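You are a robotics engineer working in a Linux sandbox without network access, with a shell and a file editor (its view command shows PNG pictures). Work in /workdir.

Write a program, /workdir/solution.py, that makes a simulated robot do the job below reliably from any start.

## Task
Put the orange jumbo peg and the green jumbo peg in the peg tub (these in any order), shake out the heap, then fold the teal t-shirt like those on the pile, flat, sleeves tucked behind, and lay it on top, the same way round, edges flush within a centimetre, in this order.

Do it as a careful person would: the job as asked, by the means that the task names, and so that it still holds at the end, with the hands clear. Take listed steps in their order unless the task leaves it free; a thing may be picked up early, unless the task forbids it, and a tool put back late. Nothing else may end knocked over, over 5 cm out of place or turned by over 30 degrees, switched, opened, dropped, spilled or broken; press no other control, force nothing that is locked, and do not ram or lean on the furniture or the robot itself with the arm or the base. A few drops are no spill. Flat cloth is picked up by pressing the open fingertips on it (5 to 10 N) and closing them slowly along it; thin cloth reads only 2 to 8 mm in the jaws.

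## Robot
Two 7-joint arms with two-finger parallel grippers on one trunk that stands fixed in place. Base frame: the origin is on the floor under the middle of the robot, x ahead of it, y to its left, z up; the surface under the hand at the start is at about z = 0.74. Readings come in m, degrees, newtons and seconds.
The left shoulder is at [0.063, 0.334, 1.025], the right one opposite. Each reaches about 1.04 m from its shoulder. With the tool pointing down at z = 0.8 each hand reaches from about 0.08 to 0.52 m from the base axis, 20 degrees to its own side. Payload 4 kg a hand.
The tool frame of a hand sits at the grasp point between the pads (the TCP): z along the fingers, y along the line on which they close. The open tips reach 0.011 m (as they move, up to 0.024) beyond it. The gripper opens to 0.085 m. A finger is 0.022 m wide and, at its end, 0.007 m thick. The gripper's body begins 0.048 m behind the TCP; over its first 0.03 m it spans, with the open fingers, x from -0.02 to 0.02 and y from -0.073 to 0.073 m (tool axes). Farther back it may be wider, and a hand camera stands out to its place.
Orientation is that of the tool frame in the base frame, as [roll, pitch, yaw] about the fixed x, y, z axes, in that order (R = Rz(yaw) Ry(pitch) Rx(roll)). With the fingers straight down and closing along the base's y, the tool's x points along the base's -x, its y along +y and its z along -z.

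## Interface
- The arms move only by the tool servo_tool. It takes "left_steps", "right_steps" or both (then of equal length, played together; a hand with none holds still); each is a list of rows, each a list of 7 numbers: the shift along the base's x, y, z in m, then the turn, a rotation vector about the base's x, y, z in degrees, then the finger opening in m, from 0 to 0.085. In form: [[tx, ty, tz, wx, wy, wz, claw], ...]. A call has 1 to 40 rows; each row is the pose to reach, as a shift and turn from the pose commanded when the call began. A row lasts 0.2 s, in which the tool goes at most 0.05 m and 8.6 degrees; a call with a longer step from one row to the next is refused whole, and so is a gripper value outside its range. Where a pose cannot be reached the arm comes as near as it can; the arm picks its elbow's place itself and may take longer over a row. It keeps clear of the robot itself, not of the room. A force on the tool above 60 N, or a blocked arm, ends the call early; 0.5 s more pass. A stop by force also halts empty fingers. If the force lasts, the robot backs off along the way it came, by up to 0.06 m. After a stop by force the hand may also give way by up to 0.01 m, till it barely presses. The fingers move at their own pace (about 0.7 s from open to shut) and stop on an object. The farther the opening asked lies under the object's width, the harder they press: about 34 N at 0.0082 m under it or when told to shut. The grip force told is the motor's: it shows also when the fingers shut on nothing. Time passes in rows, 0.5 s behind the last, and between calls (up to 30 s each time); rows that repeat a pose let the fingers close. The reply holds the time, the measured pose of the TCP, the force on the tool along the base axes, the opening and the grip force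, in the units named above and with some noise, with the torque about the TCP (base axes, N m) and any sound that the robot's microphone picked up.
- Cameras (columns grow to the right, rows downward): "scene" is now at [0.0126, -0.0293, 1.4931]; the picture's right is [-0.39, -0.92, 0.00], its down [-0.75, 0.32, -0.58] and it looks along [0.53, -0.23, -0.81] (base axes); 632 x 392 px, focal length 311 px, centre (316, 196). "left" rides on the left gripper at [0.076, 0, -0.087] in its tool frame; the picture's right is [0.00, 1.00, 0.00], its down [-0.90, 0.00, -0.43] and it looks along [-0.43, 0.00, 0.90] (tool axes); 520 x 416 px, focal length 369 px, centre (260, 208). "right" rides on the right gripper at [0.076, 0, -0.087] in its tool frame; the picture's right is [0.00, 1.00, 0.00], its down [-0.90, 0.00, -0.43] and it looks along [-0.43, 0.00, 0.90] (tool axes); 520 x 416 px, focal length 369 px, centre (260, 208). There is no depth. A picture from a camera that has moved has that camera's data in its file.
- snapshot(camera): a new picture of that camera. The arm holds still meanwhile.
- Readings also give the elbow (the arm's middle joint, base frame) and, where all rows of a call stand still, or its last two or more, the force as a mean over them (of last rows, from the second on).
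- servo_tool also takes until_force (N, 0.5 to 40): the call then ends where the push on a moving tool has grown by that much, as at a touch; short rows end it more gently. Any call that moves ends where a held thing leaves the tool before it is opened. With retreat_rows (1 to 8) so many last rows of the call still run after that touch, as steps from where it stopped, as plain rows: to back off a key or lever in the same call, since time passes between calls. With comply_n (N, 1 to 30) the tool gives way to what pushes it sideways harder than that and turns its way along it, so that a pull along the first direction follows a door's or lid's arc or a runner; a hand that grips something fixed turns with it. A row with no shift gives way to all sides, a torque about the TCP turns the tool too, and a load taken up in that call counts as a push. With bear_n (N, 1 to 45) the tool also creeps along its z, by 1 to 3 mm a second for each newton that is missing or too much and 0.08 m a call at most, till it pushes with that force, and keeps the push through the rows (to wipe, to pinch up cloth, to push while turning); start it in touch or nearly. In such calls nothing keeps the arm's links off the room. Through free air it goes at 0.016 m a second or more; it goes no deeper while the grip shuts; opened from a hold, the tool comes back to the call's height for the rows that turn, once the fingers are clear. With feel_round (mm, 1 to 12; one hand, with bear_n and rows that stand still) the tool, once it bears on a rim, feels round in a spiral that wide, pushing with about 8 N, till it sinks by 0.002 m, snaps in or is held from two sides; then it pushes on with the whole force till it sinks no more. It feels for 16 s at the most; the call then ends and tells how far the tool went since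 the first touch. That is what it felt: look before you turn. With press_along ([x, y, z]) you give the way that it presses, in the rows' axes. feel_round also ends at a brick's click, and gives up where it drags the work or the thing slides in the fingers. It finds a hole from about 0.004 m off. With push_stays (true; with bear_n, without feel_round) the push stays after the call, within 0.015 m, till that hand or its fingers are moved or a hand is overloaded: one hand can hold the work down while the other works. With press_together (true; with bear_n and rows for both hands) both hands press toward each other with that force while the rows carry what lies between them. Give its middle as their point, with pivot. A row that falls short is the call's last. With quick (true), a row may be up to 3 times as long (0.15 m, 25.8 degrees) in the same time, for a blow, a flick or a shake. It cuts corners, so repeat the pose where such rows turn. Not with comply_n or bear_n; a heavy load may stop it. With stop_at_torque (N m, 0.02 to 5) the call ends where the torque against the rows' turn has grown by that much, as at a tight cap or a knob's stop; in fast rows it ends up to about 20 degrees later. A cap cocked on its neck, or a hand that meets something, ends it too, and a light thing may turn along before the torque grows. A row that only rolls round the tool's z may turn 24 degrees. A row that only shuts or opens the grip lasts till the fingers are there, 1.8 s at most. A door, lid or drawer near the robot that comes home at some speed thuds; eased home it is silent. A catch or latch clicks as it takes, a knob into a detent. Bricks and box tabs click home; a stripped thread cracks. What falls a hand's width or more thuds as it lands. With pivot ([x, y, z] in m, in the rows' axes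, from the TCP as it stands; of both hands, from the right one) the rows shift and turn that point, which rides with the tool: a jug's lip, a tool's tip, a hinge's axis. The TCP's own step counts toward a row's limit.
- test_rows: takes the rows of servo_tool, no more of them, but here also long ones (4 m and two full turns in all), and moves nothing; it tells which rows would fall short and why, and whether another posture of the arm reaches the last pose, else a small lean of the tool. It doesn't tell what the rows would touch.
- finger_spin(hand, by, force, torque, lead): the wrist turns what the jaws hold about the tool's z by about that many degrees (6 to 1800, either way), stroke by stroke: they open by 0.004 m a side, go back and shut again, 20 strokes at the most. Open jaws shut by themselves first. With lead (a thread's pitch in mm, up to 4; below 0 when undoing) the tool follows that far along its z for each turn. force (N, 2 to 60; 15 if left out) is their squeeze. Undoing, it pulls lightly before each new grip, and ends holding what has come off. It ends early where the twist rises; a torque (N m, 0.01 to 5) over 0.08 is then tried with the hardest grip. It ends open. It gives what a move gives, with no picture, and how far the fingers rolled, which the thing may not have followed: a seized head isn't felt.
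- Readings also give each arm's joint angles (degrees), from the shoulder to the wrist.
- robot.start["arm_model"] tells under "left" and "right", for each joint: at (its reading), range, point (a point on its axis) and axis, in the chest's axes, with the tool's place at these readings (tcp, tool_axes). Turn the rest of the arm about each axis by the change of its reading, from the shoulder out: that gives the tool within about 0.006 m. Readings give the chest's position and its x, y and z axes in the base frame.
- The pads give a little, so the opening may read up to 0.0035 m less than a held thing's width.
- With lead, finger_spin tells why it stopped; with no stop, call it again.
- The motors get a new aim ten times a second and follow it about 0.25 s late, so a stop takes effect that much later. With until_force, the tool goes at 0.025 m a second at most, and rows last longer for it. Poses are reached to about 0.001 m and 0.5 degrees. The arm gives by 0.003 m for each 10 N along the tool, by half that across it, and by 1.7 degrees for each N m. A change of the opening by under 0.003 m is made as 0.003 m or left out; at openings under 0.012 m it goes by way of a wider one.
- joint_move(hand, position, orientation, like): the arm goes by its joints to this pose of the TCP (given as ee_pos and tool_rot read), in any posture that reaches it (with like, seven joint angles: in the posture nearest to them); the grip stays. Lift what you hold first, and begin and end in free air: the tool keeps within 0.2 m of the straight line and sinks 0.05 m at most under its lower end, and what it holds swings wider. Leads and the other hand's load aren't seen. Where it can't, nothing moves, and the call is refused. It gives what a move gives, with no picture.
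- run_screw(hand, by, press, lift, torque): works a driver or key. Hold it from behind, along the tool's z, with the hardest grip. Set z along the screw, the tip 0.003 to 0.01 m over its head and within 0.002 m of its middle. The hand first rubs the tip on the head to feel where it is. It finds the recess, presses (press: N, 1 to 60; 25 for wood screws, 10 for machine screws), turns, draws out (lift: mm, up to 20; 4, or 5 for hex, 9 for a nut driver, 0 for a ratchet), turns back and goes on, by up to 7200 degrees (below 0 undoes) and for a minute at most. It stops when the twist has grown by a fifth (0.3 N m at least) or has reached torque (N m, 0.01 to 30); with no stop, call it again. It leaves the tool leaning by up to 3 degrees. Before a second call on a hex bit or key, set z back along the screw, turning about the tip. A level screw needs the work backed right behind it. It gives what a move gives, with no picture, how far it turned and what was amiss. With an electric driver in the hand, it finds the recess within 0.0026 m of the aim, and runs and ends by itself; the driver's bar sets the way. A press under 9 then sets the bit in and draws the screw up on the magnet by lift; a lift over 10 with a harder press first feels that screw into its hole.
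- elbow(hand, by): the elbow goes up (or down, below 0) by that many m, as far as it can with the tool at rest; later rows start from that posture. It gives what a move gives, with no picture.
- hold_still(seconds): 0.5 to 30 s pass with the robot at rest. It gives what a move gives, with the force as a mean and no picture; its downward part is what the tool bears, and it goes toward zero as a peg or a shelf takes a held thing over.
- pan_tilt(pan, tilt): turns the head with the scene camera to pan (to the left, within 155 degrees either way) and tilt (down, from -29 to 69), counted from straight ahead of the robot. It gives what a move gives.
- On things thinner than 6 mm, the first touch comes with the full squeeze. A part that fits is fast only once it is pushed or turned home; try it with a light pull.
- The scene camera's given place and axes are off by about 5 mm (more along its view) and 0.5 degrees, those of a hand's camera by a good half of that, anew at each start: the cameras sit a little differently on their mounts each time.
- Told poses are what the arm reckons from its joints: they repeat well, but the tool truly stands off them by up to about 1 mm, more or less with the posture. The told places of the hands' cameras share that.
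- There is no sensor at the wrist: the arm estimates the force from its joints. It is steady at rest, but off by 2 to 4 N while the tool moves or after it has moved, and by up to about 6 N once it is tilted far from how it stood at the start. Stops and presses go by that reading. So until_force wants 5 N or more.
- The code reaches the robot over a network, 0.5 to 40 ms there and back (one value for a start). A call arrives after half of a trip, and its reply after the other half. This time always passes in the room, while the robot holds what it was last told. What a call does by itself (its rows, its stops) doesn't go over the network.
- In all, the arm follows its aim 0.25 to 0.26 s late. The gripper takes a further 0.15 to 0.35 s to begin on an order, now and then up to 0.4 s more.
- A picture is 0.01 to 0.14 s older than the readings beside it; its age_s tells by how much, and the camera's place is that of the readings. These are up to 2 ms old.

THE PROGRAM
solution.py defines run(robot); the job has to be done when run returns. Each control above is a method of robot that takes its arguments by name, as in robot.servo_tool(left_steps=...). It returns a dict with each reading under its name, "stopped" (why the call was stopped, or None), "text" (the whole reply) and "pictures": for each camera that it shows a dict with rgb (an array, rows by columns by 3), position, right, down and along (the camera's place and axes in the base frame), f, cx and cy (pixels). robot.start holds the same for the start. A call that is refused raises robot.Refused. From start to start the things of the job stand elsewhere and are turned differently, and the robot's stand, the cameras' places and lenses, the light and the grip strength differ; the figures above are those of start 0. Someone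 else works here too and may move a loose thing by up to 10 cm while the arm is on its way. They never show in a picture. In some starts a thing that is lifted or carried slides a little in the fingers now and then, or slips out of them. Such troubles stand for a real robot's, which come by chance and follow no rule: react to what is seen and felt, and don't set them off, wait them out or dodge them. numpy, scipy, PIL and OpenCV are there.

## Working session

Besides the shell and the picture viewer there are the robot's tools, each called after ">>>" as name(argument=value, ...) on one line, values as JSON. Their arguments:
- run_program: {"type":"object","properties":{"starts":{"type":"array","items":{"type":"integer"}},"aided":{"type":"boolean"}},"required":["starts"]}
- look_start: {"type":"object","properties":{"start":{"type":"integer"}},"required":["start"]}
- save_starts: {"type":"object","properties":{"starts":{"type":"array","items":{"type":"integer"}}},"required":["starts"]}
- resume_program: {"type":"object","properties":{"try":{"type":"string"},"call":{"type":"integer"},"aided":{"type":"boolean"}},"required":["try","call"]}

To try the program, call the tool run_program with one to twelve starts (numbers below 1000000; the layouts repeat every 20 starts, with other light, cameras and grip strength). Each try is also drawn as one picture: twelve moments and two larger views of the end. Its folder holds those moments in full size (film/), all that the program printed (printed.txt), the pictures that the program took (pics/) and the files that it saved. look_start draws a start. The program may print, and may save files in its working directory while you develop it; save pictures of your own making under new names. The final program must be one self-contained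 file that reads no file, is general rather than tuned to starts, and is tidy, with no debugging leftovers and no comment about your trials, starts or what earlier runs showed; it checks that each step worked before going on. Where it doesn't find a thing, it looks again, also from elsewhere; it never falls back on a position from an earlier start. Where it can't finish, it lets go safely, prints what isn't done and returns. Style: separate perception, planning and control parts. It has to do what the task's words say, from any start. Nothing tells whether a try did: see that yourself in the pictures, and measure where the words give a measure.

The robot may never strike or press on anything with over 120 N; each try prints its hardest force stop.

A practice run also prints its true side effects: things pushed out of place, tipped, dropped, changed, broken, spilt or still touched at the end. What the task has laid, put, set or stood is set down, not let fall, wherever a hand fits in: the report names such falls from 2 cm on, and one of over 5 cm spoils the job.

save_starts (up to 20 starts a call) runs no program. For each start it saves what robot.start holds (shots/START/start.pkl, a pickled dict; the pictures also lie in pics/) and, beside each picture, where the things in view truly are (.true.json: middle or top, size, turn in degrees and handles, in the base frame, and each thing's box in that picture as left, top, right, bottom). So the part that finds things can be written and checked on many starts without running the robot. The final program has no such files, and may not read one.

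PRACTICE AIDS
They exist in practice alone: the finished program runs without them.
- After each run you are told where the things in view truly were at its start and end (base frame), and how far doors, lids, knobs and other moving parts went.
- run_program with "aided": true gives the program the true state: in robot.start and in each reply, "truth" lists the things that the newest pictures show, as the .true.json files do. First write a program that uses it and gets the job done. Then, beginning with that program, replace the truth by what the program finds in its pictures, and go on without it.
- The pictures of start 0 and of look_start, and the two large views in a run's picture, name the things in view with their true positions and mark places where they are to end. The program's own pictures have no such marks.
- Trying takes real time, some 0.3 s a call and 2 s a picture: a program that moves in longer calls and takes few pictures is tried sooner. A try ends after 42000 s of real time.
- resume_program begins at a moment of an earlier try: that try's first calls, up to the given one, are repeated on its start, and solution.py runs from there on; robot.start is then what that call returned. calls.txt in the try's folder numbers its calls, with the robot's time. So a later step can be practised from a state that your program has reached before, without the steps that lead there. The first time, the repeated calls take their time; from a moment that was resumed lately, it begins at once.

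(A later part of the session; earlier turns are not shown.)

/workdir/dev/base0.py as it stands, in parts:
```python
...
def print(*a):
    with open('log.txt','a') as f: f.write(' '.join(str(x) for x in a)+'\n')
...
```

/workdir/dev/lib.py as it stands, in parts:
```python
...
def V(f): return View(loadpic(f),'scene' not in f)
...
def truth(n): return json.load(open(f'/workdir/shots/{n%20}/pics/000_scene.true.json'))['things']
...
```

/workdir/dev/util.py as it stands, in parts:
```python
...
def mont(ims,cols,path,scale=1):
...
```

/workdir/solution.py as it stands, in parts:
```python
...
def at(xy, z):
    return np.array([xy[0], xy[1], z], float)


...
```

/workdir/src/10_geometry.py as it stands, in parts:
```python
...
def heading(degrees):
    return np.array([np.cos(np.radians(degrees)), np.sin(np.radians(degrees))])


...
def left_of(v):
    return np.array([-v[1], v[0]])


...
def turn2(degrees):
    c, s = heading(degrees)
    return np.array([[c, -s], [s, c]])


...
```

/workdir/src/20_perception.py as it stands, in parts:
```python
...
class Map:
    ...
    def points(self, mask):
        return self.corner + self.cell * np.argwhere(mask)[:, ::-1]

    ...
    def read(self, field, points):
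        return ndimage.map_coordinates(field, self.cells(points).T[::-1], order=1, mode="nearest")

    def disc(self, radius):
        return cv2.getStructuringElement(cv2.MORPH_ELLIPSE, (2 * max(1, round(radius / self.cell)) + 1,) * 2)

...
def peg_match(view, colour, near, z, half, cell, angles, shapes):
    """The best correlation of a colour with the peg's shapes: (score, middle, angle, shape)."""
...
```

```bash
cd /workdir && cat src/20_perception.py
```

```text
# ---------------------------------------------------------------- perception

# hue range in degrees, least saturation, least brightness
COLOURS = {"teal": (152, 205, 0.18, 0.03), "pink": (312, 370, 0.16, 0.15), "purple": (245, 305, 0.18, 0.1),
           "yellow": (36, 70, 0.35, 0.2)}

# A t-shirt's body as (across, along) from the middle of its collar, and the room that its sleeves may take.
SHIRT_WIDTH, SHIRT_LENGTH, NECK_HALF = 0.32, 0.425, 0.054
HALF_BODY = np.array([[0, 0.018], [0.03, 0.014], [NECK_HALF, 0], [0.138, 0.053], [0.16, 0.18], [0.16, SHIRT_LENGTH]])
BODY = np.vstack([HALF_BODY, HALF_BODY[::-1] * [-1, 1]])
SLEEVES = np.array([[0.13, 0.04], [0.27, 0.04], [0.27, 0.23], [-0.27, 0.23], [-0.27, 0.04], [-0.13, 0.04]])

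# Half of a peg's outline from its handles to its jaws, lying on its side and lying on one arm.
PEG_SHAPES = {"side": np.array([[2, 0], [-38, 10], [-38, 14], [8, 8.5], [27, 7], [39, 4.5]]) / 1000,
              "arm": np.array([[-38, 8.5], [39, 8.5]]) / 1000}


class View:
    """One picture with its camera."""

    def __init__(self, picture, on_hand):
        self.rgb = np.asarray(picture["rgb"], np.float32) / 255
        self.position = np.array(picture["position"], float)
        self.axes = np.array([picture["right"], picture["down"], picture["along"]], float)
        self.f, self.centre = float(picture["f"]), np.array([picture["cx"], picture["cy"]], float)
        self.on_hand = on_hand

    def sample(self, points):
        """The colours at points in the room, and which of them are in the picture and clear of the open fingers."""
        local = (points - self.position) @ self.axes.T
        flat = local[..., :2] / np.maximum(local[..., 2:], 1e-3)
        pixels = (self.centre - 0.5 + self.f * flat).astype(np.float32)
        seen = np.all((pixels >= 0) & (pixels <= np.array(self.rgb.shape[1::-1]) - 1), -1)
        if self.on_hand:
            seen &= (np.abs(flat[..., 0]) < 0.33) | (flat[..., 1] < 0.13)
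        return cv2.remap(self.rgb, pixels, None, cv2.INTER_LINEAR), seen


class Map:
    """A view laid out on a plane: a level one, or with axes given, any other."""

    def __init__(self, view, centre, half, cell, axes=((1, 0, 0), (0, 1, 0))):
        axes = np.array(axes, float)
        self.cell, self.corner = cell, axes @ centre - half
        steps = np.arange(-half, half, cell)
        self.rgb, self.seen = view.sample(centre + np.stack(np.meshgrid(steps, steps), -1) @ axes)
        self.hue, self.saturation, self.brightness = cv2.split(cv2.cvtColor(
            cv2.GaussianBlur(self.rgb, (0, 0), 0.7), cv2.COLOR_RGB2HSV))

    def coloured(self, name):
        low, high, saturation, brightness = COLOURS[name]
        return (((self.hue - low) % 360 <= high - low) & (self.saturation >= saturation)
                & (self.brightness >= brightness))

    def points(self, mask):
        return self.corner + self.cell * np.argwhere(mask)[:, ::-1]

    def cells(self, points):
        return (np.asarray(points) - self.corner) / self.cell

    def read(self, field, points):
        return ndimage.map_coordinates(field, self.cells(points).T[::-1], order=1, mode="nearest")

    def disc(self, radius):
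        return cv2.getStructuringElement(cv2.MORPH_ELLIPSE, (2 * max(1, round(radius / self.cell)) + 1,) * 2)

    def blobs(self, mask, least_area, bridge):
        """The patches of a mask with their holes filled, largest first."""
        mask = cv2.morphologyEx(mask.astype(np.uint8), cv2.MORPH_CLOSE, self.disc(bridge))
        labels, count = ndimage.label(ndimage.binary_fill_holes(mask))
        areas = np.bincount(labels.ravel(), minlength=count + 1)[1:] * self.cell ** 2
        return [labels == k + 1 for k in np.argsort(-areas) if areas[k] >= least_area]

    def whole(self, mask):
        """Whether all of a patch is in view."""
        inside = np.pad(self.seen[1:-1, 1:-1], 1)
        return bool(inside[ndimage.binary_dilation(mask)].all())


class Box:
    """A rectangle on a level: its length runs along ahead."""

    def __init__(self, points, ahead):
        self.ahead, self.left = unit(ahead), left_of(unit(ahead))
        local = points @ np.array([self.ahead, self.left]).T
        low, high = np.percentile(local, [0.05, 99.95], 0)
        self.length, self.width = high - low
        self.centre = (low + high) / 2 @ np.array([self.ahead, self.left])

    def local(self, points):
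        return (np.asarray(points) - self.centre) @ np.array([self.ahead, self.left]).T

    def place(self, along, across):
        return self.centre + along * self.ahead + across * self.left


def tightest_box(points):
    _, (first, second), angle = cv2.minAreaRect(points.astype(np.float32))
    return Box(points, heading(angle if first >= second else angle + 90))


def side_edges(local, stations, thickness=0.012):
    """The right and left ends of points, given as (along, across), at each station along them."""
    bands = [local[np.abs(local[:, 0] - s) <= thickness / 2, 1] for s in stations]
    return np.array([(b.min(), b.max()) if len(b) else (np.nan, np.nan) for b in bands])


def squared_box(points, ahead):
    """The box round a folded garment, turned to the line midway between its sides."""
    box = Box(points, ahead)
    for _ in range(2):
        stations = np.linspace(-0.36, 0.36, 13) * box.length
        middles = side_edges(box.local(points), stations).mean(1)
        known = np.isfinite(middles)
        if known.sum() > 2:
            box = Box(points, box.ahead + np.polyfit(stations[known], middles[known], 1)[0] * box.left)
    return box


def neck_notch(box, points):
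    """How deep the far end of a box's contents is cut out in the middle."""
    local = box.local(points)[:, ::-1]
    ends = side_edges(local, np.arange(-0.07, 0.0701, 0.005), 0.006)[:, 1]
    return float(min(np.nanmax(ends[:10]), np.nanmax(ends[-10:])) - np.nanmin(ends[10:-10]))


def find_patch(view, colour, near, z, half, least_area, cell=0.002):
    """The points of the largest patch of a colour, and whether all of it is in view; (None, False) if there is none."""
    plan = Map(view, at(near, z), half, cell)
    patches = plan.blobs(plan.coloured(colour), least_area, 0.003)
    return (plan.points(patches[0]), plan.whole(patches[0])) if patches else (None, False)


def pile_box(points):
    """The box of the pile's top shirt, with ahead toward its collar."""
    box = squared_box(points, tightest_box(points).ahead)
    return max(box, Box(points, -box.ahead), key=lambda b: neck_notch(b, points))


def peg_match(view, colour, near, z, half, cell, angles, shapes):
    """The best correlation of a colour with the peg's shapes: (score, middle, angle, shape)."""
    plan = Map(view, at(near, z), half, cell)
    red, green, blue = cv2.split(cv2.GaussianBlur(plan.rgb, (0, 0), 0.7))
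    if colour == "orange":
        strength = np.maximum(red - green - np.maximum(0.2 * (green - blue), 2.5 * (blue - green)), 0.04)
    else:
        strength = np.maximum(green - np.maximum(red, blue), 0.0)
    best, size = (-1.0, None, None, None), round(0.048 / cell)
    for shape in shapes:
        outline = np.vstack([PEG_SHAPES[shape], PEG_SHAPES[shape][::-1] * [1, -1]])
        for angle in angles:
            corners = np.round((outline @ turn2(angle).T / cell + size) * 16).astype(np.int32)
            peg = cv2.fillPoly(np.zeros((2 * size + 1,) * 2, np.uint8), [corners], 255, cv2.LINE_AA, 4) / np.float32(255)
            window = cv2.dilate((peg > 0.5).astype(np.uint8), plan.disc(0.007)).astype(np.float32)
            window /= window.sum()
            peg -= (peg * window).sum()
            peg /= np.sqrt((peg ** 2 * window).sum())
            mean, square, match = (cv2.filter2D(a, -1, b) for a, b in
                                   ((strength, window), (strength ** 2, window), (strength, peg * window)))
            score = plan.seen * match / np.sqrt(np.maximum(square - mean ** 2, 0) + 0.02 ** 2)
            top = np.unravel_index(score.argmax(), score.shape)
            if score[top] > best[0]:
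                best = (float(score[top]), plan.corner + cell * np.array(top[::-1]), angle, shape)
    return best


def find_peg(view, colour, near, half, z=TABLE + 0.022):
    """The middle of a peg and the way to its jaws, or None."""
    score, middle, angle, shape = peg_match(view, colour, near, z, half, 0.002, range(0, 360, 10), PEG_SHAPES)
    if score > 0.3:
        score, middle, angle, _ = peg_match(view, colour, middle, z, 0.06, 0.001, range(angle - 8, angle + 9, 2), [shape])
    return (middle, heading(angle), score, shape) if score > 0.3 else None


def shows_print(plan, mask):
    """Whether the print of the shirt's front is seen on a patch of cloth."""
    inner = cv2.erode(mask.astype(np.uint8), plan.disc(0.008)) > 0
    return (inner & plan.coloured("yellow")).sum() * plan.cell ** 2 > 0.0008


class Cloth:
    """The shirt as it lies, seen from above."""

    def __init__(self, view, near, z=TABLE + 0.006, half=0.5):
        self.map = Map(view, at(near, z), half, 0.002)
        teal = cv2.morphologyEx(self.map.coloured("teal").astype(np.uint8), cv2.MORPH_OPEN, np.ones((2, 2), np.uint8))
        patches = self.map.blobs(teal, 0.006, 0.003)
        self.found = bool(patches)
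        if self.found:
            self.mask = patches[0]
            self.points = self.map.points(self.mask)
            self.area = len(self.points) * self.map.cell ** 2
            self.whole = self.map.whole(self.mask)
            self.front_up = shows_print(self.map, self.mask)
            self.depth = self.map.cell * (ndimage.distance_transform_edt(self.mask)
                                          - ndimage.distance_transform_edt(~self.mask))

    def extreme(self, way, near=None, within=np.inf):
        """The point of the cloth that lies farthest along a way, of those near a place."""
        points = self.points
        if near is not None:
            apart = np.linalg.norm(points - near, axis=1)
            points = points[apart <= max(within, apart.min() + 0.01)]
        reach = points @ unit(way)
        return points[reach > reach.max() - 0.003].mean(0)

    def outward(self, point):
        """The way out of the cloth at a point of its edge."""
        return unit(point - self.points[np.linalg.norm(self.points - point, axis=1) < 0.045].mean(0))


def along_outline(corners, step=0.008):
    return np.vstack([np.linspace(a, b, int(np.linalg.norm(b - a) / step) + 2)[:-1]
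                      for a, b in zip(corners[:-1], corners[1:])])


class ShirtFit:
    """The best match of a flat t-shirt to the cloth: collar is the middle of its top, down the way to its hem."""

    HEM = along_outline(np.array([[0.16, 0.26], [0.16, SHIRT_LENGTH], [-0.16, SHIRT_LENGTH], [-0.16, 0.26]]))
    TOP = along_outline(np.vstack([HALF_BODY[3:0:-1] * [-1, 1], HALF_BODY[:4]]))

    def __init__(self, cloth):
        self.cloth = cloth
        self.cell, self.corner = 0.004, np.array([-0.4, -0.2])
        self.body, self.outside = self.templates()
        self.inner = np.argwhere(self.body[::2, ::2] > 0.5)[:, ::-1] * 2 * self.cell + self.corner
        self.sparse = cloth.map.corner + 4 * cloth.map.cell * np.argwhere(cloth.mask[::4, ::4])[:, ::-1]
        fits = [optimize.minimize(lambda x: -self.score(x), start, method="Nelder-Mead",
                                  options={"initial_simplex": start + np.vstack([np.zeros(3), np.diag([0.015, 0.015, 6])]),
                                           "xatol": 5e-4, "fatol": 1e-4, "maxfev": 200}) for start in self.guesses()]
        best = min(fits, key=lambda fit: fit.fun).x
        self.collar, self.down = best[:2], heading(best[2])
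        self.cover, self.spill, self.hem, self.top = self.measures(best)

    def templates(self):
        body, sleeves = (cv2.fillPoly(np.zeros((200, 200), np.float32),
                                      [np.round((shape - self.corner) / self.cell * 16).astype(np.int32)], 1, shift=4)
                         for shape in (BODY, SLEEVES))
        return body, cv2.GaussianBlur(1 - np.maximum(body, sleeves), (0, 0), 1)

    @staticmethod
    def axes(angle):
        return np.array([left_of(heading(angle)), heading(angle)])

    def measures(self, pose):
        """The shares of the body that are covered, of cloth beyond the shirt, and of hem and top on the cloth's edge."""
        axes = self.axes(pose[2])
        inner, hem, top = (self.cloth.map.read(self.cloth.depth, pose[:2] + part @ axes)
                           for part in (self.inner, self.HEM, self.TOP))
        local = ((self.sparse - pose[:2]) @ axes.T - self.corner) / self.cell
        spill = ndimage.map_coordinates(self.outside, local.T[::-1], order=1, cval=1).sum() / len(self.inner)
        return (np.clip(0.5 + inner / 0.008, 0, 1).mean(), spill,
                np.mean(1 / (1 + (hem / 0.015) ** 2)), np.mean(1 / (1 + (top / 0.008) ** 2)))

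    def score(self, pose):
        cover, spill, hem, top = self.measures(pose)
        return cover - 1.5 * spill + 0.35 * hem + 0.15 * top

    def guesses(self):
        """The likeliest poses among those that put the hem at the cloth's far end, for each way."""
        poses = []
        for angle in range(0, 360, 10):
            axes = self.axes(angle)
            local = self.sparse @ axes.T
            end = np.percentile(local[:, 1], 98)
            middle = np.median(local[local[:, 1] > end - 0.15, 0])
            poses.append(np.r_[np.array([middle, end + 0.008 - SHIRT_LENGTH]) @ axes, angle])
        scores = np.array([self.score(pose) for pose in poses])
        peaks = np.flatnonzero((scores >= np.roll(scores, 1)) & (scores >= np.roll(scores, -1)))
        return [poses[k] for k in peaks[np.argsort(-scores[peaks])[:4]]]

    def place(self, across, along):
        return self.collar + across * left_of(self.down) + along * self.down

    def local(self, points):
        return (points - self.collar) @ np.array([left_of(self.down), self.down]).T
```

```bash
cd /workdir && cat dev/hooks.py dev/common.py dev/x.py dev/mk.sh dev/mock.py dev/lib.py dev/show.py dev/tv.py
```

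```text
# ================= DEV ONLY =================
import time as _time, traceback as _tb
np.set_printoptions(precision=3,suppress=True,linewidth=200)
def log(*a):
    with open('log.txt','a') as f: f.write(' '.join(str(x) for x in a)+'\n')
class Spy:
    def __init__(s,r): s.r=r;s.start=r.start;s.Refused=r.Refused;s.n=0;s.t=_time.time();s.truth=r.start.get('truth')
    def shirt(s):
        for t in s.truth or []:
            if 'teal' in t['name']: return t
    def __getattr__(s,name):
        f=getattr(s.r,name)
        def g(**k):
            try: rep=f(**k)
            except s.Refused as e:
                log('REFUSED',name,str(e)[:300]);raise
            s.n+=1
            if rep.get('truth'): s.truth=rep['truth']
            if name=='snapshot':
                t=s.shirt()
                log(f'#{s.n} snap',k['camera'],*(['own',np.array(t['own_corners']).ravel(),'neck',t['neck'],'open',t['lies_open'],'top',t['top_z']] if t and rep.get('truth') else []))
            elif 'time' in rep:
                hs=[h for h in HANDS if h+'_steps' in k or k.get('hand')==h]
                o={a:b for a,b in k.items() if not a.endswith('_steps') and a not in('position','orientation','like','hand')}
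                n=len(k.get('left_steps') or k.get('right_steps') or [])
                log(f'#{s.n}',name[:5],n,o or '',f"t={rep['time']} real={_time.time()-s.t:.0f}",('STOP '+rep['stopped'][:110]) if rep['stopped'] else '',*[l[:160] for l in rep['text'].split('\n') if 'reach' in l or 'sound' in l or 'heard' in l])
                for h in hs: log('     ',h[0],np.array(rep[h+'_ee_pos']),'F',rep[h+'_contact_force'],'gap',rep[h+'_finger_gap'],rep[h+'_grasp_force'],'q',np.array(rep[h+'_joint angles']).round().astype(int))
            return rep
        return g
def dev(fn):
    def run(robot):
        try: fn(Spy(robot))
        except Exception: log(_tb.format_exc());print('EXC',_tb.format_exc()[-300:])
    return run
TZ=0.74
def plan(A,stops):
    c,T=plan_tracks(A.kinematics,stops,TZ)
    log('plan',round(c,2),*[f"{h}:{[(int(round(np.degrees(np.arccos(min(1,-t[h].ahead[2]))))),int(bearing(t[h].ahead))) for t in T]}" for h in T[0]])
    return T
def tip(pose): return pose.p+pose.ahead*tip_reach(pose.gap)
def seat(pose,gap,z,clear):
    a=pose.ahead;x=pose.rot.apply([1,0,0])
    t=at(tip(pose),z+0.011*abs(x[2])+clear)
    return Pose(t-a*tip_reach(gap),pose.rot,gap)
def pinch(A,poses,gap=0.05,z=TZ,force=7,n=8,swing=True):
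    hover={h:seat(p,gap,z,0.10) for h,p in poses.items()}
    if swing:
        for h in poses: A.swing(h,hover[h])
    A.go(hover,{h:seat(p,gap,z,0.03) for h,p in poses.items()},{h:seat(p,gap,z,0.012) for h,p in poses.items()},{h:seat(p,gap,z,0.004) for h,p in poses.items()})
    A.play({h:[A.pose[h]]*3+[A.pose[h].but(gap=gap*(1-k/n)) for k in range(1,n+1)]+[A.pose[h].but(gap=0)]*2 for h in poses},bear_n=force,press_along=[0,0,-1])
def shake(A,hs,n=2,a=0.10):
    A.play({h:[A.pose[h].but(shift=[0,0,-a]),A.pose[h]]*n+[A.pose[h]]*2 for h in hs},quick=True)
def park(A,hs=HANDS):
    for h in hs: A.swing(h,Pose([0.50,0.40 if h=='left' else -0.5,1.05],tool(0,75),OPEN))
def look(A,robot,c,h='right',z=1.20,back=0.06):
    A.go({h:Pose([c[0]-back,c[1],z],tool(0,65),OPEN)})
    robot.snapshot(camera=h)
def home(A,hs=HANDS):
    A.go({h:Pose([0.50,-0.45 if h=='right' else 0.35,1.05],tool(0,75),OPEN) for h in hs})
def release(A,hs=HANDS,gap=0.03):
    A.set_gap(hs,gap)
    A.go({h:A.pose[h].but(shift=-0.05*A.pose[h].ahead) for h in hs},{h:A.pose[h].but(shift=[0,0.04*SIDE[h],0.13]) for h in hs})
def blob(v,name,z):
    m=coloured(v.rgb,name);r,c=np.nonzero(m);P=v.on_level(np.c_[c,r],z)
    ok=(P[:,0]>0.15)&(P[:,0]<1.0)&(abs(P[:,1])<0.7);m[r[~ok],c[~ok]]=0
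    l,n=ndimage.label(m);k=np.argmax(np.bincount(l.ravel())[1:])+1;r,c=np.nonzero(l==k)
    return v.on_level(np.c_[c,r],z).mean(0)
def down(A,robot,h,c,height,az=0):
    rot=tool(az,64.5)
    p=at(c,TZ+height)-rot.apply([0.076,0,-0.087])
    A.go({h:Pose(p,rot,OPEN)});robot.snapshot(camera=h)
@dev
def run(robot):
    K={h:Kinematics(robot.start,h) for h in HANDS};A=Arms(robot,K)
    park(A,['right','left']);A.turn_head(-5,55)
    v=View(robot.snapshot(camera='scene')['pictures']['scene'],False)
    tub=blob(v,'purple',0.775);pile=blob(v,'pink',0.775);heap=blob(v,'teal',0.78)
    log(tub,pile,heap)
    down(A,robot,'right',tub-[0.10,0],0.42)
    down(A,robot,'right',tub-[0.12,0],0.24)
    home(A)
    down(A,robot,'left',pile-[0.01,0],0.42)
    down(A,robot,'left',pile+[0.06,-0.1],0.42)
    down(A,robot,'left',heap,0.60)
#!/bin/bash
# mk.sh : build solution.py = src + dev hooks + helpers + experiment
cd /workdir; cat src/*.py dev/hooks.py dev/common.py dev/x.py > solution.py; python3 -m py_compile solution.py
"""mock.py [start] : dry-run solution.py on a kinematic robot (no cloth)"""
import sys,pickle,runpy,os,numpy as np,copy
os.chdir('/tmp');
if os.path.exists('log.txt'):os.remove('log.txt')
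G=runpy.run_path('/workdir/solution.py');R=G['Rotation']
def segd(a,b,c,d):
    t=np.linspace(0,1,12)[:,None];return np.linalg.norm((a+t*(b-a))[:,None]-(c+t*(d-c))[None],axis=2).min()
class Mock:
    class Refused(Exception):pass
    def __init__(s,n):
        s.start=pickle.load(open(f'/workdir/shots/{n}/start.pkl','rb'));s.s=copy.deepcopy(s.start)
        s.K={h:G['Kinematics'](s.start,h) for h in G['HANDS']};s.P={h:(np.array(s.s[h+'_ee_pos']),G['tool'](0,90)) for h in s.K};s.s['text']=''
        for h in s.K:s.s[h+'_tool_rot']=s.P[h][1].as_euler('xyz',degrees=True).tolist()
    def put(s,h,p,r,g=None):
        s.P[h]=(p,r);s.s[h+'_ee_pos']=p.tolist();s.s[h+'_tool_rot']=r.as_euler('xyz',degrees=True).tolist()
        if g is not None:s.s[h+'_finger_gap']=max(g,0.003)
        q=s.K[h].posture(p,r)
        if q is not None:s.s[h+'_joint angles']=np.degrees(q).tolist()
        return -1 if q is None else s.K[h].ease(q)
    def clear(s):
        C={}
        for h in s.K:
            C[h]=s.K[h].body(np.radians(s.s[h+'_joint angles']))
        return (G['distance'].cdist(C['left'],C['right'])-G['BALLS'][:,None]-G['BALLS']).min()
    def servo_tool(s,**k):
        hs=[h for h in s.K if h+'_steps' in k];P0=dict(s.P);n=len(k[hs[0]+'_steps']);e=99;c=9;m=3 if k.get('quick') else 1
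        assert n<=40
        for i in range(n):
            for h in hs:
                row=k[h+'_steps'][i];p=P0[h][0]+row[:3];r=R.from_rotvec(row[3:6],degrees=True)*P0[h][1]
                assert np.linalg.norm(p-s.P[h][0])<=0.05*m and np.degrees((r*s.P[h][1].inv()).magnitude())<=8.6*m and 0<=row[6]<=0.085,(h,i,row)
                e=min(e,s.put(h,p,r,row[6]))
            c=min(c,s.clear())
        s.s['time']=round(s.s['time']+0.2*n+.5,1)
        if e<6 or c<0.03:print('t',s.s['time'],'rows',n,'ease',round(e),'clear',round(c,3),{h:np.round(s.P[h][0],3) for h in hs})
        return dict(s.s)
    def joint_move(s,hand,position,orientation,like=None):
        e=s.put(hand,np.array(position),R.from_euler('xyz',orientation,degrees=True));c=s.clear()
        if e<6 or c<0.03:print('jm',hand,position,'ease',round(e),'clear',round(c,3))
        return dict(s.s)
    def pan_tilt(s,**k):return dict(s.s)
    def hold_still(s,**k):return dict(s.s)
    def snapshot(s,camera):return {'pictures':{camera:s.start['pictures'][camera]}}
m=Mock(int(sys.argv[1]) if len(sys.argv)>1 else 19);G['run'](m);print('mock done',m.s['time'])
from util import *
import runpy
_s=''.join(open(f).read() for f in sorted(glob.glob('/workdir/src/*.py')))
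exec(compile(_s,'src','exec'),globals())
def V(f): return View(loadpic(f),'scene' not in f)
def pics(pat): return sorted(glob.glob('/workdir/runs/'+pat+'.png'))
def truth(n): return json.load(open(f'/workdir/shots/{n%20}/pics/000_scene.true.json'))['things']
def disp(m): return np.ascontiguousarray((np.clip(m.rgb,0,1)*255).astype('u1').transpose(1,0,2)[::-1,::-1])
def px(m,P):
    c=m.cells(np.atleast_2d(P));n=m.rgb.shape[0];return np.round(np.c_[n-1-c[:,1],n-1-c[:,0]]).astype(np.int32)
def drawfit(c,f,label=''):
    im=disp(c.map);e=(c.mask^ndimage.binary_erosion(c.mask)).T[::-1,::-1];im[e]=(255,255,255)
    if f:
        cv2.polylines(im,[px(c.map,[f.place(*p) for p in BODY])],True,(255,0,0))
        cv2.putText(im,f'c{f.cover:.2f} s{f.spill:.2f} h{f.hem:.2f} t{f.top:.2f}',(4,40),0,.6,(255,255,0),2)
    cv2.putText(im,label+f' A{c.area:.3f} {"F" if c.front_up else ""} {"" if c.whole else "cut"}',(4,18),0,.6,(255,255,0),2)
    return im
import sys
from util import *
# usage: show.py cols scale run:pattern ...
cols=int(sys.argv[1]);sc=float(sys.argv[2]);ims=[]
for a in sys.argv[3:]:
    r,pat=a.split(':')
    for d in sorted(glob.glob(f'/workdir/runs/{r}')):
        rng=None
        if '@' in pat: p,rng=pat.split('@')
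        else: p=pat
        fs=sorted(glob.glob(f'{d}/{p}.*g' if '/' in p else f'{d}/pics/{p}.png'))
        if rng: fs=eval(f'fs[{rng}]'.replace(';',':')); fs=fs if isinstance(fs,list) else [fs]
        for f in fs:
            im=np.array(Image.open(f).convert('RGB'))
            cv2.putText(im,d.split('start')[-1]+' '+os.path.basename(f)[:-4],(4,20),0,.7,(255,255,0),2)
            ims.append(im)
mont(ims,cols,'/workdir/view/a.png',sc)
"""tv.py cols x0 x1 y0 y1 res run:pic ... : rectified top views with grid -> view/a.png"""
import sys
from util import *
cols=int(sys.argv[1]);x0,x1,y0,y1,res=map(float,sys.argv[2:7]);ims=[]
for a in sys.argv[7:]:
    r,pat=a.split(':');z=0.745
    if '=' in pat: pat,z=pat.split('=');z=float(z)
    rng=None
    if '@' in pat: pat,rng=pat.split('@')
    for d in sorted(glob.glob(f'/workdir/runs/{r}')):
        fs=sorted(glob.glob(f'{d}/pics/{pat}.png'))
        if rng: fs=eval(f'fs[{rng}]'.replace(';',':')); fs=fs if isinstance(fs,list) else [fs]
        for f in fs:
            im=top(loadpic(f),x0,x1,y0,y1,res,z)
            cv2.putText(im,d.split('start')[-1]+' '+os.path.basename(f)[:-4],(30,im.shape[0]-6),0,.5,(255,255,0),1)
            ims.append(im)
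mont(ims,cols,'/workdir/view/a.png')
```

View /workdir/start0/pics/000_scene.png

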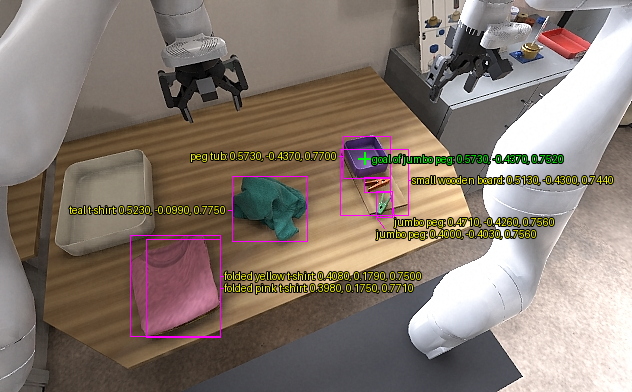

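```bash
cd /workdir && ls runs | tr '\n' ' ' && ls runs/014_start13 runs/014_start13/pics && cat dev/util.py dev/t.py && cat shots/19/pics/000_scene.true.json | head -c 3500
```

```text
002_start8 003_start18 003_start4 003_start8 003_start9 004_start18 004_start4 004_start8 004_start9 005_start14 005_start18 005_start19 005_start4 005_start8 005_start9 006_start19 007_start19 008_start19 009_start19 010_start19 011_start19 012_start19 013_start19 014_start0 014_start1 014_start10 014_start11 014_start13 014_start14 014_start15 014_start17 014_start3 014_start5 014_start6 014_start7 runs/014_start13:
calls.txt
film
film.png
log.txt
pics
printed.txt
solution.py

runs/014_start13/pics:
000_left.json
000_left.png
000_right.json
000_right.png
000_scene.json
000_scene.png
006_scene.json
006_scene.png
008_right.json
008_right.png
010_right.json
010_right.png
014_left.json
014_left.png
016_left.json
016_left.png
018_left.json
018_left.png
import numpy as np, cv2, json, pickle, glob, os
from PIL import Image
np.set_printoptions(precision=3,suppress=True,linewidth=200)
def loadpic(p):
    d=json.load(open(p.replace('.png','.json')))
    d={k:(np.array(v) if isinstance(v,list) else v) for k,v in d.items()}
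    d['rgb']=np.array(Image.open(p).convert('RGB'))
    return d
def proj(p,X):
    D=np.asarray(X)-p['position']
    z=D@p['along']
    return np.stack([p['cx']+p['f']*(D@p['right'])/z,p['cy']+p['f']*(D@p['down'])/z],-1),z
def top(p,x0=0.1,x1=1.1,y0=-0.9,y1=0.7,res=0.002,z=0.74,grid=True):
    xs=np.arange(x1,x0,-res);ys=np.arange(y1,y0,-res)
    X,Y=np.meshgrid(xs,ys,indexing='ij')
    uv,d=proj(p,np.stack([X,Y,np.full_like(X,z)],-1))
    uv[d<0]=-1
    im=cv2.remap(p['rgb'],uv[...,0].astype('f4')-.5,uv[...,1].astype('f4')-.5,cv2.INTER_CUBIC)
    if grid:
        for x in np.arange(np.ceil(x0*10)/10,x1,0.1):
            r=int(round((x1-x)/res));im[min(r,len(xs)-1),::4]=255;cv2.putText(im,f'{x:.1f}',(0,r),0,.4,(255,255,0))
        for y in np.arange(np.ceil(y0*10)/10,y1,0.1):
            c=int(round((y1-y)/res));im[::4,min(c,len(ys)-1)]=255;cv2.putText(im,f'{y:.1f}',(c,10),0,.4,(255,255,0))
    return im
def mont(ims,cols,path,scale=1):
    ims=[cv2.resize(i,None,fx=scale,fy=scale,interpolation=cv2.INTER_AREA if scale<1 else cv2.INTER_CUBIC) if scale!=1 else i for i in ims]
    h=max(i.shape[0] for i in ims);w=max(i.shape[1] for i in ims)
    rows=(len(ims)+cols-1)//cols
    W=np.zeros((h*rows,w*cols,3),'u1')
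    for k,i in enumerate(ims):
        if i.ndim==2:i=np.dstack([i]*3)
        W[(k//cols)*h:(k//cols)*h+i.shape[0],(k%cols)*w:(k%cols)*w+i.shape[1]]=i
    Image.fromarray(W).save(path)
from lib import *
import time
for n in [0,1,3,5,6,7,10,11,13,14,15,17]:
    T=truth(n);pg=sorted([t for t in T if t['name']=='jumbo peg'],key=lambda t:-t['centre'][0])
    out=f'{n:2d}';t0=time.time()
    for f in ('008_right','010_right','014_left'):
        v=V(f'/workdir/runs/014_start{n}/pics/{f}.png')
        for col,t in zip(('orange','green'),pg):
            b=find_peg(v,col,v.position[:2],0.28)
            out+=' NONE' if b is None else f" {(1000*(b[0]-t['centre'][:2])).round().astype(int)}{wrap(bearing(b[1])-t['yaw'],360):.0f}/{b[2]:.2f}{b[3][0]}"
    print(out,round((time.time()-t0)/6,2))
{"time_s": 0.0, "things": [{"name": "jumbo peg", "centre": [0.431, -0.474, 0.756], "size": [0.077, 0.028, 0.017], "yaw": -95.0, "tilt": 0, "foot_top_z": [0.748, 0.765], "box": [312, 153, 331, 168]}, {"name": "peg tub", "top": [0.531, -0.491, 0.752], "size": [0.104, 0.119], "yaw": -100.0}, {"name": "jumbo peg", "centre": [0.373, -0.464, 0.756], "size": [0.077, 0.028, 0.017], "yaw": -106.0, "tilt": 0, "foot_top_z": [0.748, 0.765], "box": [320, 164, 341, 177]}, {"name": "teal t-shirt", "centre": [0.451, -0.097, 0.772], "corners": [[0.351, -0.168, 0.744], [0.4, -0.198, 0.744], [0.568, -0.049, 0.748], [0.495, 0.001, 0.742]], "top_z": 0.851, "own_corners": [[0.455, -0.176, 0.741], [0.446, -0.104, 0.741], [0.549, -0.048, 0.741], [0.374, -0.152, 0.741]], "lies_open": 0.2, "neck": [0.473, -0.013, 0.745], "box": [199, 194, 271, 242]}, {"name": "folded pink t-shirt", "centre": [0.357, 0.179, 0.771], "size": [0.189, 0.229, 0.021], "yaw": -88.0, "tilt": 0, "foot_top_z": [0.761, 0.782], "box": [120, 253, 214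, 355]}, {"name": "peg tub", "centre": [0.531, -0.491, 0.77], "size": [0.11, 0.125, 0.045], "yaw": -100.0, "tilt": 0, "foot_top_z": [0.748, 0.793], "box": [289, 122, 327, 158]}, {"name": "folded yellow t-shirt", "centre": [0.367, 0.182, 0.75], "size": [0.189, 0.229, 0.021], "yaw": -89.0, "tilt": 0, "foot_top_z": [0.738, 0.762], "box": [159, 256, 215, 355]}, {"name": "small wooden board", "centre": [0.472, -0.481, 0.744], "size": [0.12, 0.26, 0.008], "yaw": -100.0, "tilt": 0, "foot_top_z": [0.74, 0.748], "box": [287, 138, 348, 185]}]}
```

```bash
cd /workdir && python3 dev/show.py 3 1 '014_start13:010_right' '014_start14:010_right' '014_start14:008_right' '014_start0:010_right' '014_start7:010_right' '014_start17:010_right'
```

```text
(no output)
```

View /workdir/view/a.png

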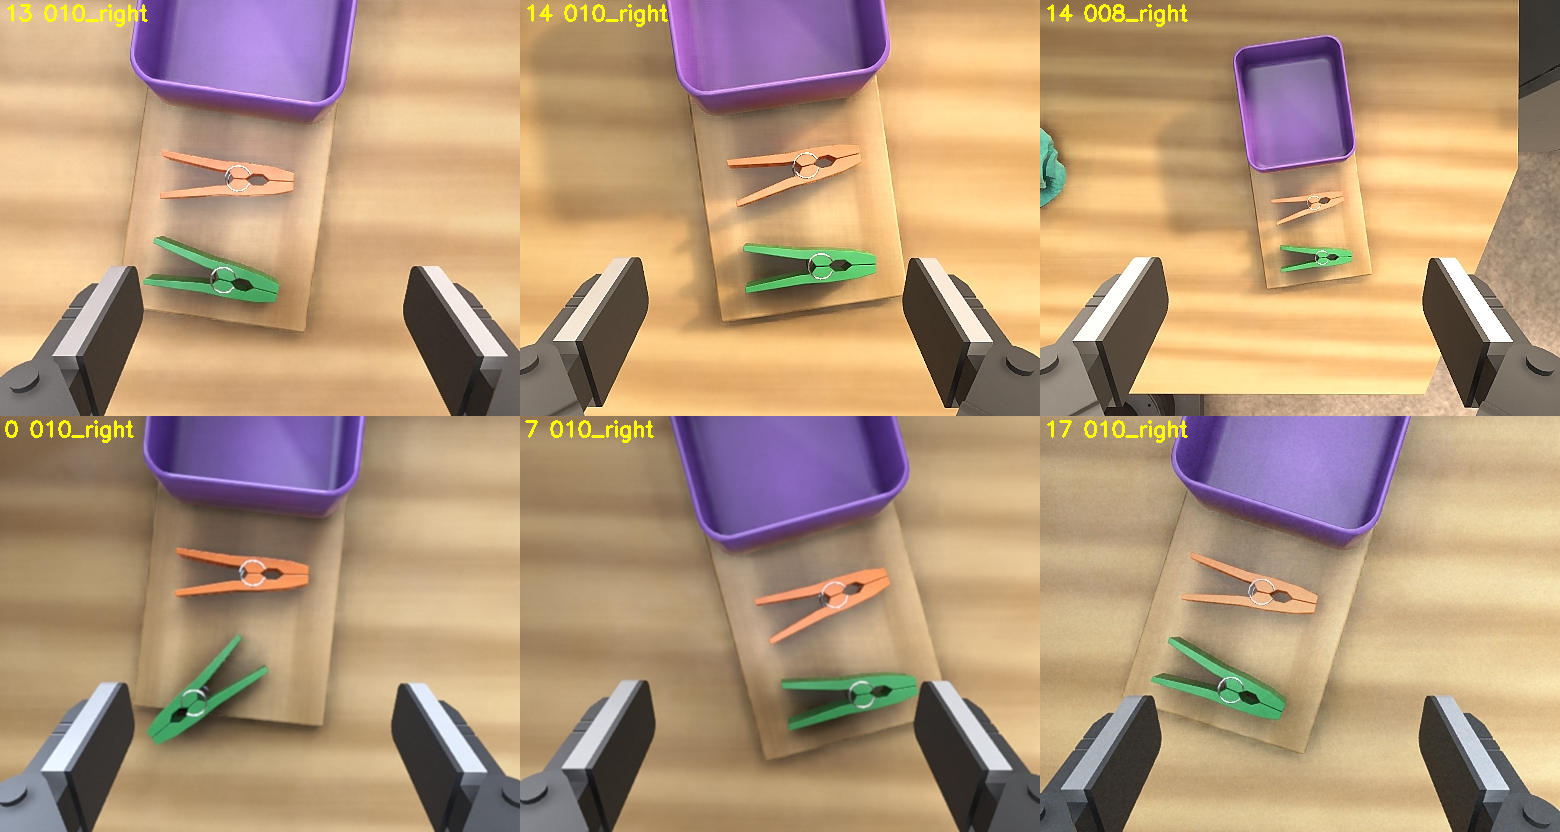

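```bash
cd /workdir && cat > dev/t.py <<'EOF'
from lib import *
import time
# colour of pegs against their surroundings
for n in [0,1,3,5,6,7,10,11,13,14,15,17]:
    T=truth(n);pg=sorted([t for t in T if t['name']=='jumbo peg'],key=lambda t:-t['centre'][0])
    v=V(f'/workdir/runs/014_start{n}/pics/010_right.png')
    out=f'{n:2d}'
    s,m,a,sh=peg_match(v,'orange',np.array(pg[0]['centre'][:2]),0.762,0.055,0.001,range(0,360,5),['side'])
    out+=f' s{s:.2f} d{(1000*(m-pg[0]["centre"][:2])).round()}'
    P=Map(v,at(m,0.762),0.2,0.001)
    pts=m+np.array([[0.03,0.003],[0.03,-0.003],[-0.02,0.009],[-0.02,-0.009]])@turn2(a).T
    out+=' peg H'+str(P.read(P.hue,pts).round())+' S'+str(P.read(P.saturation,pts).round(2))+' V'+str(P.read(P.brightness,pts).round(2))
    w=P.seen&(P.hue>15)&(P.hue<60)
    out+=' wood H'+str(np.percentile(P.hue[w],[3,10,50,90]).round())+' S'+str(np.percentile(P.saturation[w],[10,50,90]).round(2))
    print(out)
EOF
cd dev && python3 t.py
```

```text
 0 s0.81 d[ 0. -5.] peg H[22. 22. 21. 22.] S[0.64 0.62 0.66 0.63] V[0.95 0.97 0.85 0.96] wood H[23. 29. 35. 37.] S[0.31 0.35 0.41]
 1 s0.81 d[ 3. -6.] peg H[22. 22. 21. 22.] S[0.66 0.65 0.63 0.6 ] V[0.96 0.99 0.9  0.97] wood H[25. 32. 34. 36.] S[0.4  0.48 0.52]
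 3 s0.80 d[ 1. -3.] peg H[20. 25. 19. 25.] S[0.57 0.5  0.6  0.53] V[0.99 0.99 0.91 1.  ] wood H[26. 31. 33. 35.] S[0.39 0.47 0.55]
 5 s0.79 d[-1. -5.] peg H[19. 19. 18. 19.] S[0.57 0.58 0.57 0.58] V[0.92 0.95 0.86 0.93] wood H[26. 31. 33. 35.] S[0.36 0.44 0.48]
 6 s0.75 d[-2. -3.] peg H[24. 25. 21. 22.] S[0.46 0.45 0.53 0.49] V[1.   1.   0.98 0.97] wood H[26. 31. 34. 38.] S[0.36 0.45 0.49]
 7 s0.83 d[ 2. -8.] peg H[23. 23. 19. 20.] S[0.59 0.58 0.52 0.49] V[1.   1.   0.97 0.99] wood H[23. 31. 34. 36.] S[0.31 0.37 0.42]
10 s0.81 d[ 0. -7.] peg H[23. 24. 20. 23.] S[0.58 0.55 0.57 0.52] V[0.98 0.97 0.93 0.96] wood H[24. 31. 34. 35.] S[0.36 0.41 0.47]
11 s0.70 d[ 4. -7.] peg H[25. 26. 23. 27.] S[0.46 0.43 0.47 0.41] V[0.99 0.99 0.99 1.  ] wood H[27. 30. 32. 34.] S[0.37 0.42 0.46]
13 s0.69 d[ 0. -6.] peg H[24. 26. 22. 26.] S[0.42 0.4  0.45 0.4 ] V[0.98 1.   0.99 0.99] wood H[22. 27. 31. 34.] S[0.31 0.37 0.43]
14 s0.59 d[ 3. -3.] peg H[28. 29. 26. 30.] S[0.51 0.47 0.51 0.42] V[1.   1.   0.98 0.99] wood H[27. 31. 33. 36.] S[0.4  0.46 0.51]
15 s0.82 d[-2. -6.] peg H[22. 22. 21. 22.] S[0.64 0.63 0.66 0.67] V[1.   1.   0.92 0.98] wood H[25. 31. 35. 36.] S[0.38 0.42 0.46]
17 s0.74 d[-3.  2.] peg H[27. 27. 24. 27.] S[0.43 0.44 0.47 0.44] V[0.94 0.93 0.9  0.93] wood H[28. 34. 37. 41.] S[0.28 0.32 0.37]
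```

```bash
cd /workdir && cat > dev/t.py <<'EOF'
from lib import *
import time
def smap(plan,strength,shape,angles,eps=0.02):
    cell=plan.cell;size=round(0.048/cell);out=[]
    outline = np.vstack([PEG_SHAPES[shape], PEG_SHAPES[shape][::-1] * [1, -1]])
    for angle in angles:
        corners = np.round((outline @ turn2(angle).T / cell + size) * 16).astype(np.int32)
        peg = cv2.fillPoly(np.zeros((2 * size + 1,) * 2, np.uint8), [corners], 255, cv2.LINE_AA, 4) / np.float32(255)
        window = cv2.dilate((peg > 0.5).astype(np.uint8), plan.disc(0.007)).astype(np.float32)
        window /= window.sum()
        peg -= (peg * window).sum()
        peg /= np.sqrt((peg ** 2 * window).sum())
        mean, square, match = (cv2.filter2D(a, -1, b) for a, b in ((strength, window), (strength ** 2, window), (strength, peg * window)))
        out.append(plan.seen * match / np.sqrt(np.maximum(square - mean ** 2, 0) + eps ** 2))
    return np.array(out)
for n in [0,1,3,5,6,7,10,11,13,14,15,17]:
    T=truth(n);pg=sorted([t for t in T if t['name']=='jumbo peg'],key=lambda t:-t['centre'][0])
    out=f'{n:2d}'
    for f in ('008_right','010_right'):
        v=V(f'/workdir/runs/014_start{n}/pics/{f}.png')
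        plan=Map(v,at(v.position[:2],0.762),0.25,0.002)
        r,g,b=cv2.split(cv2.GaussianBlur(plan.rgb,(0,0),0.5))
        s0=np.maximum(r-g-np.maximum(0.2*(g-b),2.5*(b-g)),0.04)
        warm=(r>g)&(g>b-0.02)
        s1=np.maximum(r-g-np.maximum(0.2*(g-b),2.5*(b-g)),0.04)+0.3*r
        s2=np.maximum(r-g-np.maximum(0.6*(g-b),2.5*(b-g)),-0.06)+0.2*r
        s3=np.maximum(r-g-np.maximum(0.9*(g-b),2.5*(b-g)),-0.1)+0.3*r
        P=plan.points(np.ones_like(plan.seen)).reshape(*plan.seen.shape,2)
        near=np.linalg.norm(P-pg[0]['centre'][:2],axis=2)
        for s in (s0,s1,s2,s3):
            m=smap(plan,s,'side',range(0,360,10)).max(0)
            out+=f' {m[near<0.012].max():.2f}/{m[near>0.035].max():.2f}'
        out+=' |'
    print(out)
EOF
cd dev && python3 t.py
```

```text
 0 0.84/0.45 0.81/0.49 0.84/0.48 0.84/0.48 | 0.84/0.45 0.80/0.53 0.83/0.51 0.83/0.53 |
 1 0.82/0.56 0.79/0.47 0.83/0.50 0.83/0.50 | 0.82/0.53 0.77/0.55 0.81/0.53 0.81/0.53 |
 3 0.81/0.58 0.78/0.52 0.81/0.55 0.81/0.50 | 0.79/0.51 0.75/0.51 0.78/0.51 0.78/0.51 |
 5 0.80/0.46 0.77/0.53 0.79/0.51 0.79/0.51 | 0.79/0.44 0.74/0.54 0.78/0.50 0.77/0.50 |
 6 0.75/0.58 0.68/0.57 0.74/0.57 0.74/0.50 | 0.72/0.57 0.67/0.54 0.72/0.58 0.73/0.55 |
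 7 0.85/0.46 0.82/0.47 0.85/0.47 0.85/0.47 | 0.83/0.47 0.78/0.50 0.81/0.49 0.81/0.49 |
10 0.76/0.51 0.71/0.50 0.75/0.47 0.76/0.47 | 0.73/0.46 0.67/0.50 0.71/0.50 0.72/0.49 |
11 0.79/0.42 0.74/0.45 0.78/0.43 0.77/0.45 | 0.70/0.46 0.64/0.55 0.70/0.52 0.69/0.52 |
13 0.63/0.56 0.62/0.56 0.63/0.56 0.62/0.55 | 0.67/0.50 0.63/0.54 0.65/0.51 0.64/0.51 |
14 0.47/0.59 0.44/0.60 0.48/0.56 0.49/0.52 | 0.54/0.52 0.52/0.51 0.57/0.50 0.58/0.50 |
15 0.82/0.49 0.79/0.50 0.82/0.48 0.82/0.47 | 0.82/0.45 0.78/0.52 0.81/0.50 0.81/0.51 |
17 0.76/0.49 0.68/0.51 0.74/0.52 0.73/0.50 | 0.75/0.40 0.68/0.50 0.73/0.47 0.71/0.48 |
```

```bash
cd /workdir && cat > dev/t.py <<'EOF'
from lib import *
import time
SH={"side": np.array([[2, 0], [-38, 10], [-38, 14], [8, 8.5], [27, 7], [39, 4.5]]) / 1000,
    "arm": np.array([[-38, 8.5], [39, 8.5]]) / 1000}
def edges(im,soft):
    gx,gy=(cv2.Sobel(im,-1,a,b,scale=1/8) for a,b in ((1,0),(0,1)))
    if im.ndim==2: gx,gy=gx[...,None],gy[...,None]
    c,s,m=(gx*gx-gy*gy).sum(-1),(2*gx*gy).sum(-1),(gx*gx+gy*gy).sum(-1)
    return c/(m+soft**2),s/(m+soft**2)
def smap(plan,strength,shape,angles,eps=0.02,soft=0.03):
    cell=plan.cell;size=round(0.048/cell);out=[];oe=[]
    outline = np.vstack([SH[shape], SH[shape][::-1] * [1, -1]])
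    E=edges(plan.rgb,soft)
    for angle in angles:
        corners = np.round((outline @ turn2(angle).T / cell + size) * 16).astype(np.int32)
        peg = cv2.fillPoly(np.zeros((2 * size + 1,) * 2, np.uint8), [corners], 255, cv2.LINE_AA, 4) / np.float32(255)
        T=edges(peg,0.2);nrm=np.hypot(*T).sum()
        oe.append(sum(cv2.filter2D(a,-1,b) for a,b in zip(E,T))/nrm)
        window = cv2.dilate((peg > 0.5).astype(np.uint8), plan.disc(0.007)).astype(np.float32)
        window /= window.sum()
        peg -= (peg * window).sum()
        peg /= np.sqrt((peg ** 2 * window).sum())
        mean, square, match = (cv2.filter2D(a, -1, b) for a, b in ((strength, window), (strength ** 2, window), (strength, peg * window)))
        out.append(plan.seen * match / np.sqrt(np.maximum(square - mean ** 2, 0) + eps ** 2))
    return np.array(out),np.array(oe)
for n in [0,1,3,5,6,7,10,11,13,14,15,17]:
    T=truth(n);pg=sorted([t for t in T if t['name']=='jumbo peg'],key=lambda t:-t['centre'][0])
    out=f'{n:2d}'
    for f in ('008_right','010_right'):
        v=V(f'/workdir/runs/014_start{n}/pics/{f}.png')
        plan=Map(v,at(v.position[:2],0.762),0.25,0.002)
        r,g,b=cv2.split(cv2.GaussianBlur(plan.rgb,(0,0),0.5))
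        s3=np.maximum(r-g-np.maximum(0.9*(g-b),2.5*(b-g)),-0.1)+0.3*r
        P=plan.points(np.ones_like(plan.seen)).reshape(*plan.seen.shape,2)
        near=np.linalg.norm(P-pg[0]['centre'][:2],axis=2)
        for sh in SH:
            c,e=smap(plan,s3,sh,range(0,360,10))
            for m in (c,np.sqrt(np.maximum(c,0)*np.maximum(e,0))):
                m=m.max(0)
                out+=f' {m[near<0.012].max():.2f}/{m[near>0.035].max():.2f}'
        out+=' |'
    print(out)
EOF
cd dev && python3 t.py
```

```text
 0 0.84/0.48 0.76/0.42 0.53/0.60 0.58/0.57 | 0.83/0.53 0.77/0.41 0.52/0.60 0.59/0.52 |
 1 0.83/0.50 0.74/0.44 0.51/0.67 0.58/0.58 | 0.81/0.53 0.75/0.42 0.48/0.65 0.57/0.51 |
 3 0.81/0.50 0.74/0.42 0.51/0.64 0.58/0.52 | 0.78/0.51 0.73/0.45 0.49/0.64 0.56/0.59 |
 5 0.79/0.51 0.73/0.42 0.49/0.61 0.56/0.56 | 0.77/0.50 0.70/0.40 0.47/0.61 0.55/0.53 |
 6 0.74/0.50 0.67/0.45 0.45/0.66 0.53/0.60 | 0.73/0.55 0.62/0.45 0.43/0.67 0.50/0.56 |
 7 0.85/0.47 0.77/0.45 0.49/0.52 0.56/0.55 | 0.81/0.49 0.73/0.45 0.47/0.60 0.57/0.64 |
10 0.76/0.47 0.67/0.41 0.50/0.57 0.58/0.50 | 0.72/0.49 0.61/0.40 0.48/0.61 0.55/0.53 |
11 0.77/0.45 0.69/0.39 0.47/0.51 0.55/0.49 | 0.69/0.52 0.64/0.44 0.42/0.62 0.52/0.60 |
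13 0.62/0.55 0.58/0.45 0.39/0.66 0.46/0.54 | 0.64/0.51 0.61/0.42 0.43/0.65 0.47/0.55 |
14 0.49/0.52 0.44/0.45 0.32/0.71 0.31/0.60 | 0.58/0.50 0.51/0.44 0.40/0.58 0.40/0.54 |
15 0.82/0.47 0.76/0.41 0.51/0.55 0.59/0.48 | 0.81/0.51 0.74/0.41 0.50/0.60 0.59/0.60 |
17 0.73/0.50 0.65/0.45 0.44/0.58 0.52/0.51 | 0.71/0.48 0.65/0.40 0.47/0.63 0.52/0.58 |
```

```bash
cd /workdir && cat > dev/t.py <<'EOF'
from lib import *
ims=[]
for n in [0,1,7,15,14,13]:
    T=truth(n);pg=sorted([t for t in T if t['name']=='jumbo peg'],key=lambda t:-t['centre'][0])
    v=V(f'/workdir/runs/014_start{n}/pics/010_right.png')
    for t in pg[:1]:
        a=heading(t['yaw'])
        P=Map(v,at(t['centre'][:2],0.765),0.05,0.0002,axes=[at(a,0),at(left_of(a),0)])
        im=(P.rgb*255).astype('u1')
        im[::50,::3]=0;im[::3,::50]=0
        ims.append(im[100:400])
mont(ims,3,'/workdir/view/a.png')
EOF
cd dev && python3 t.py
```

```text
(no output)
```

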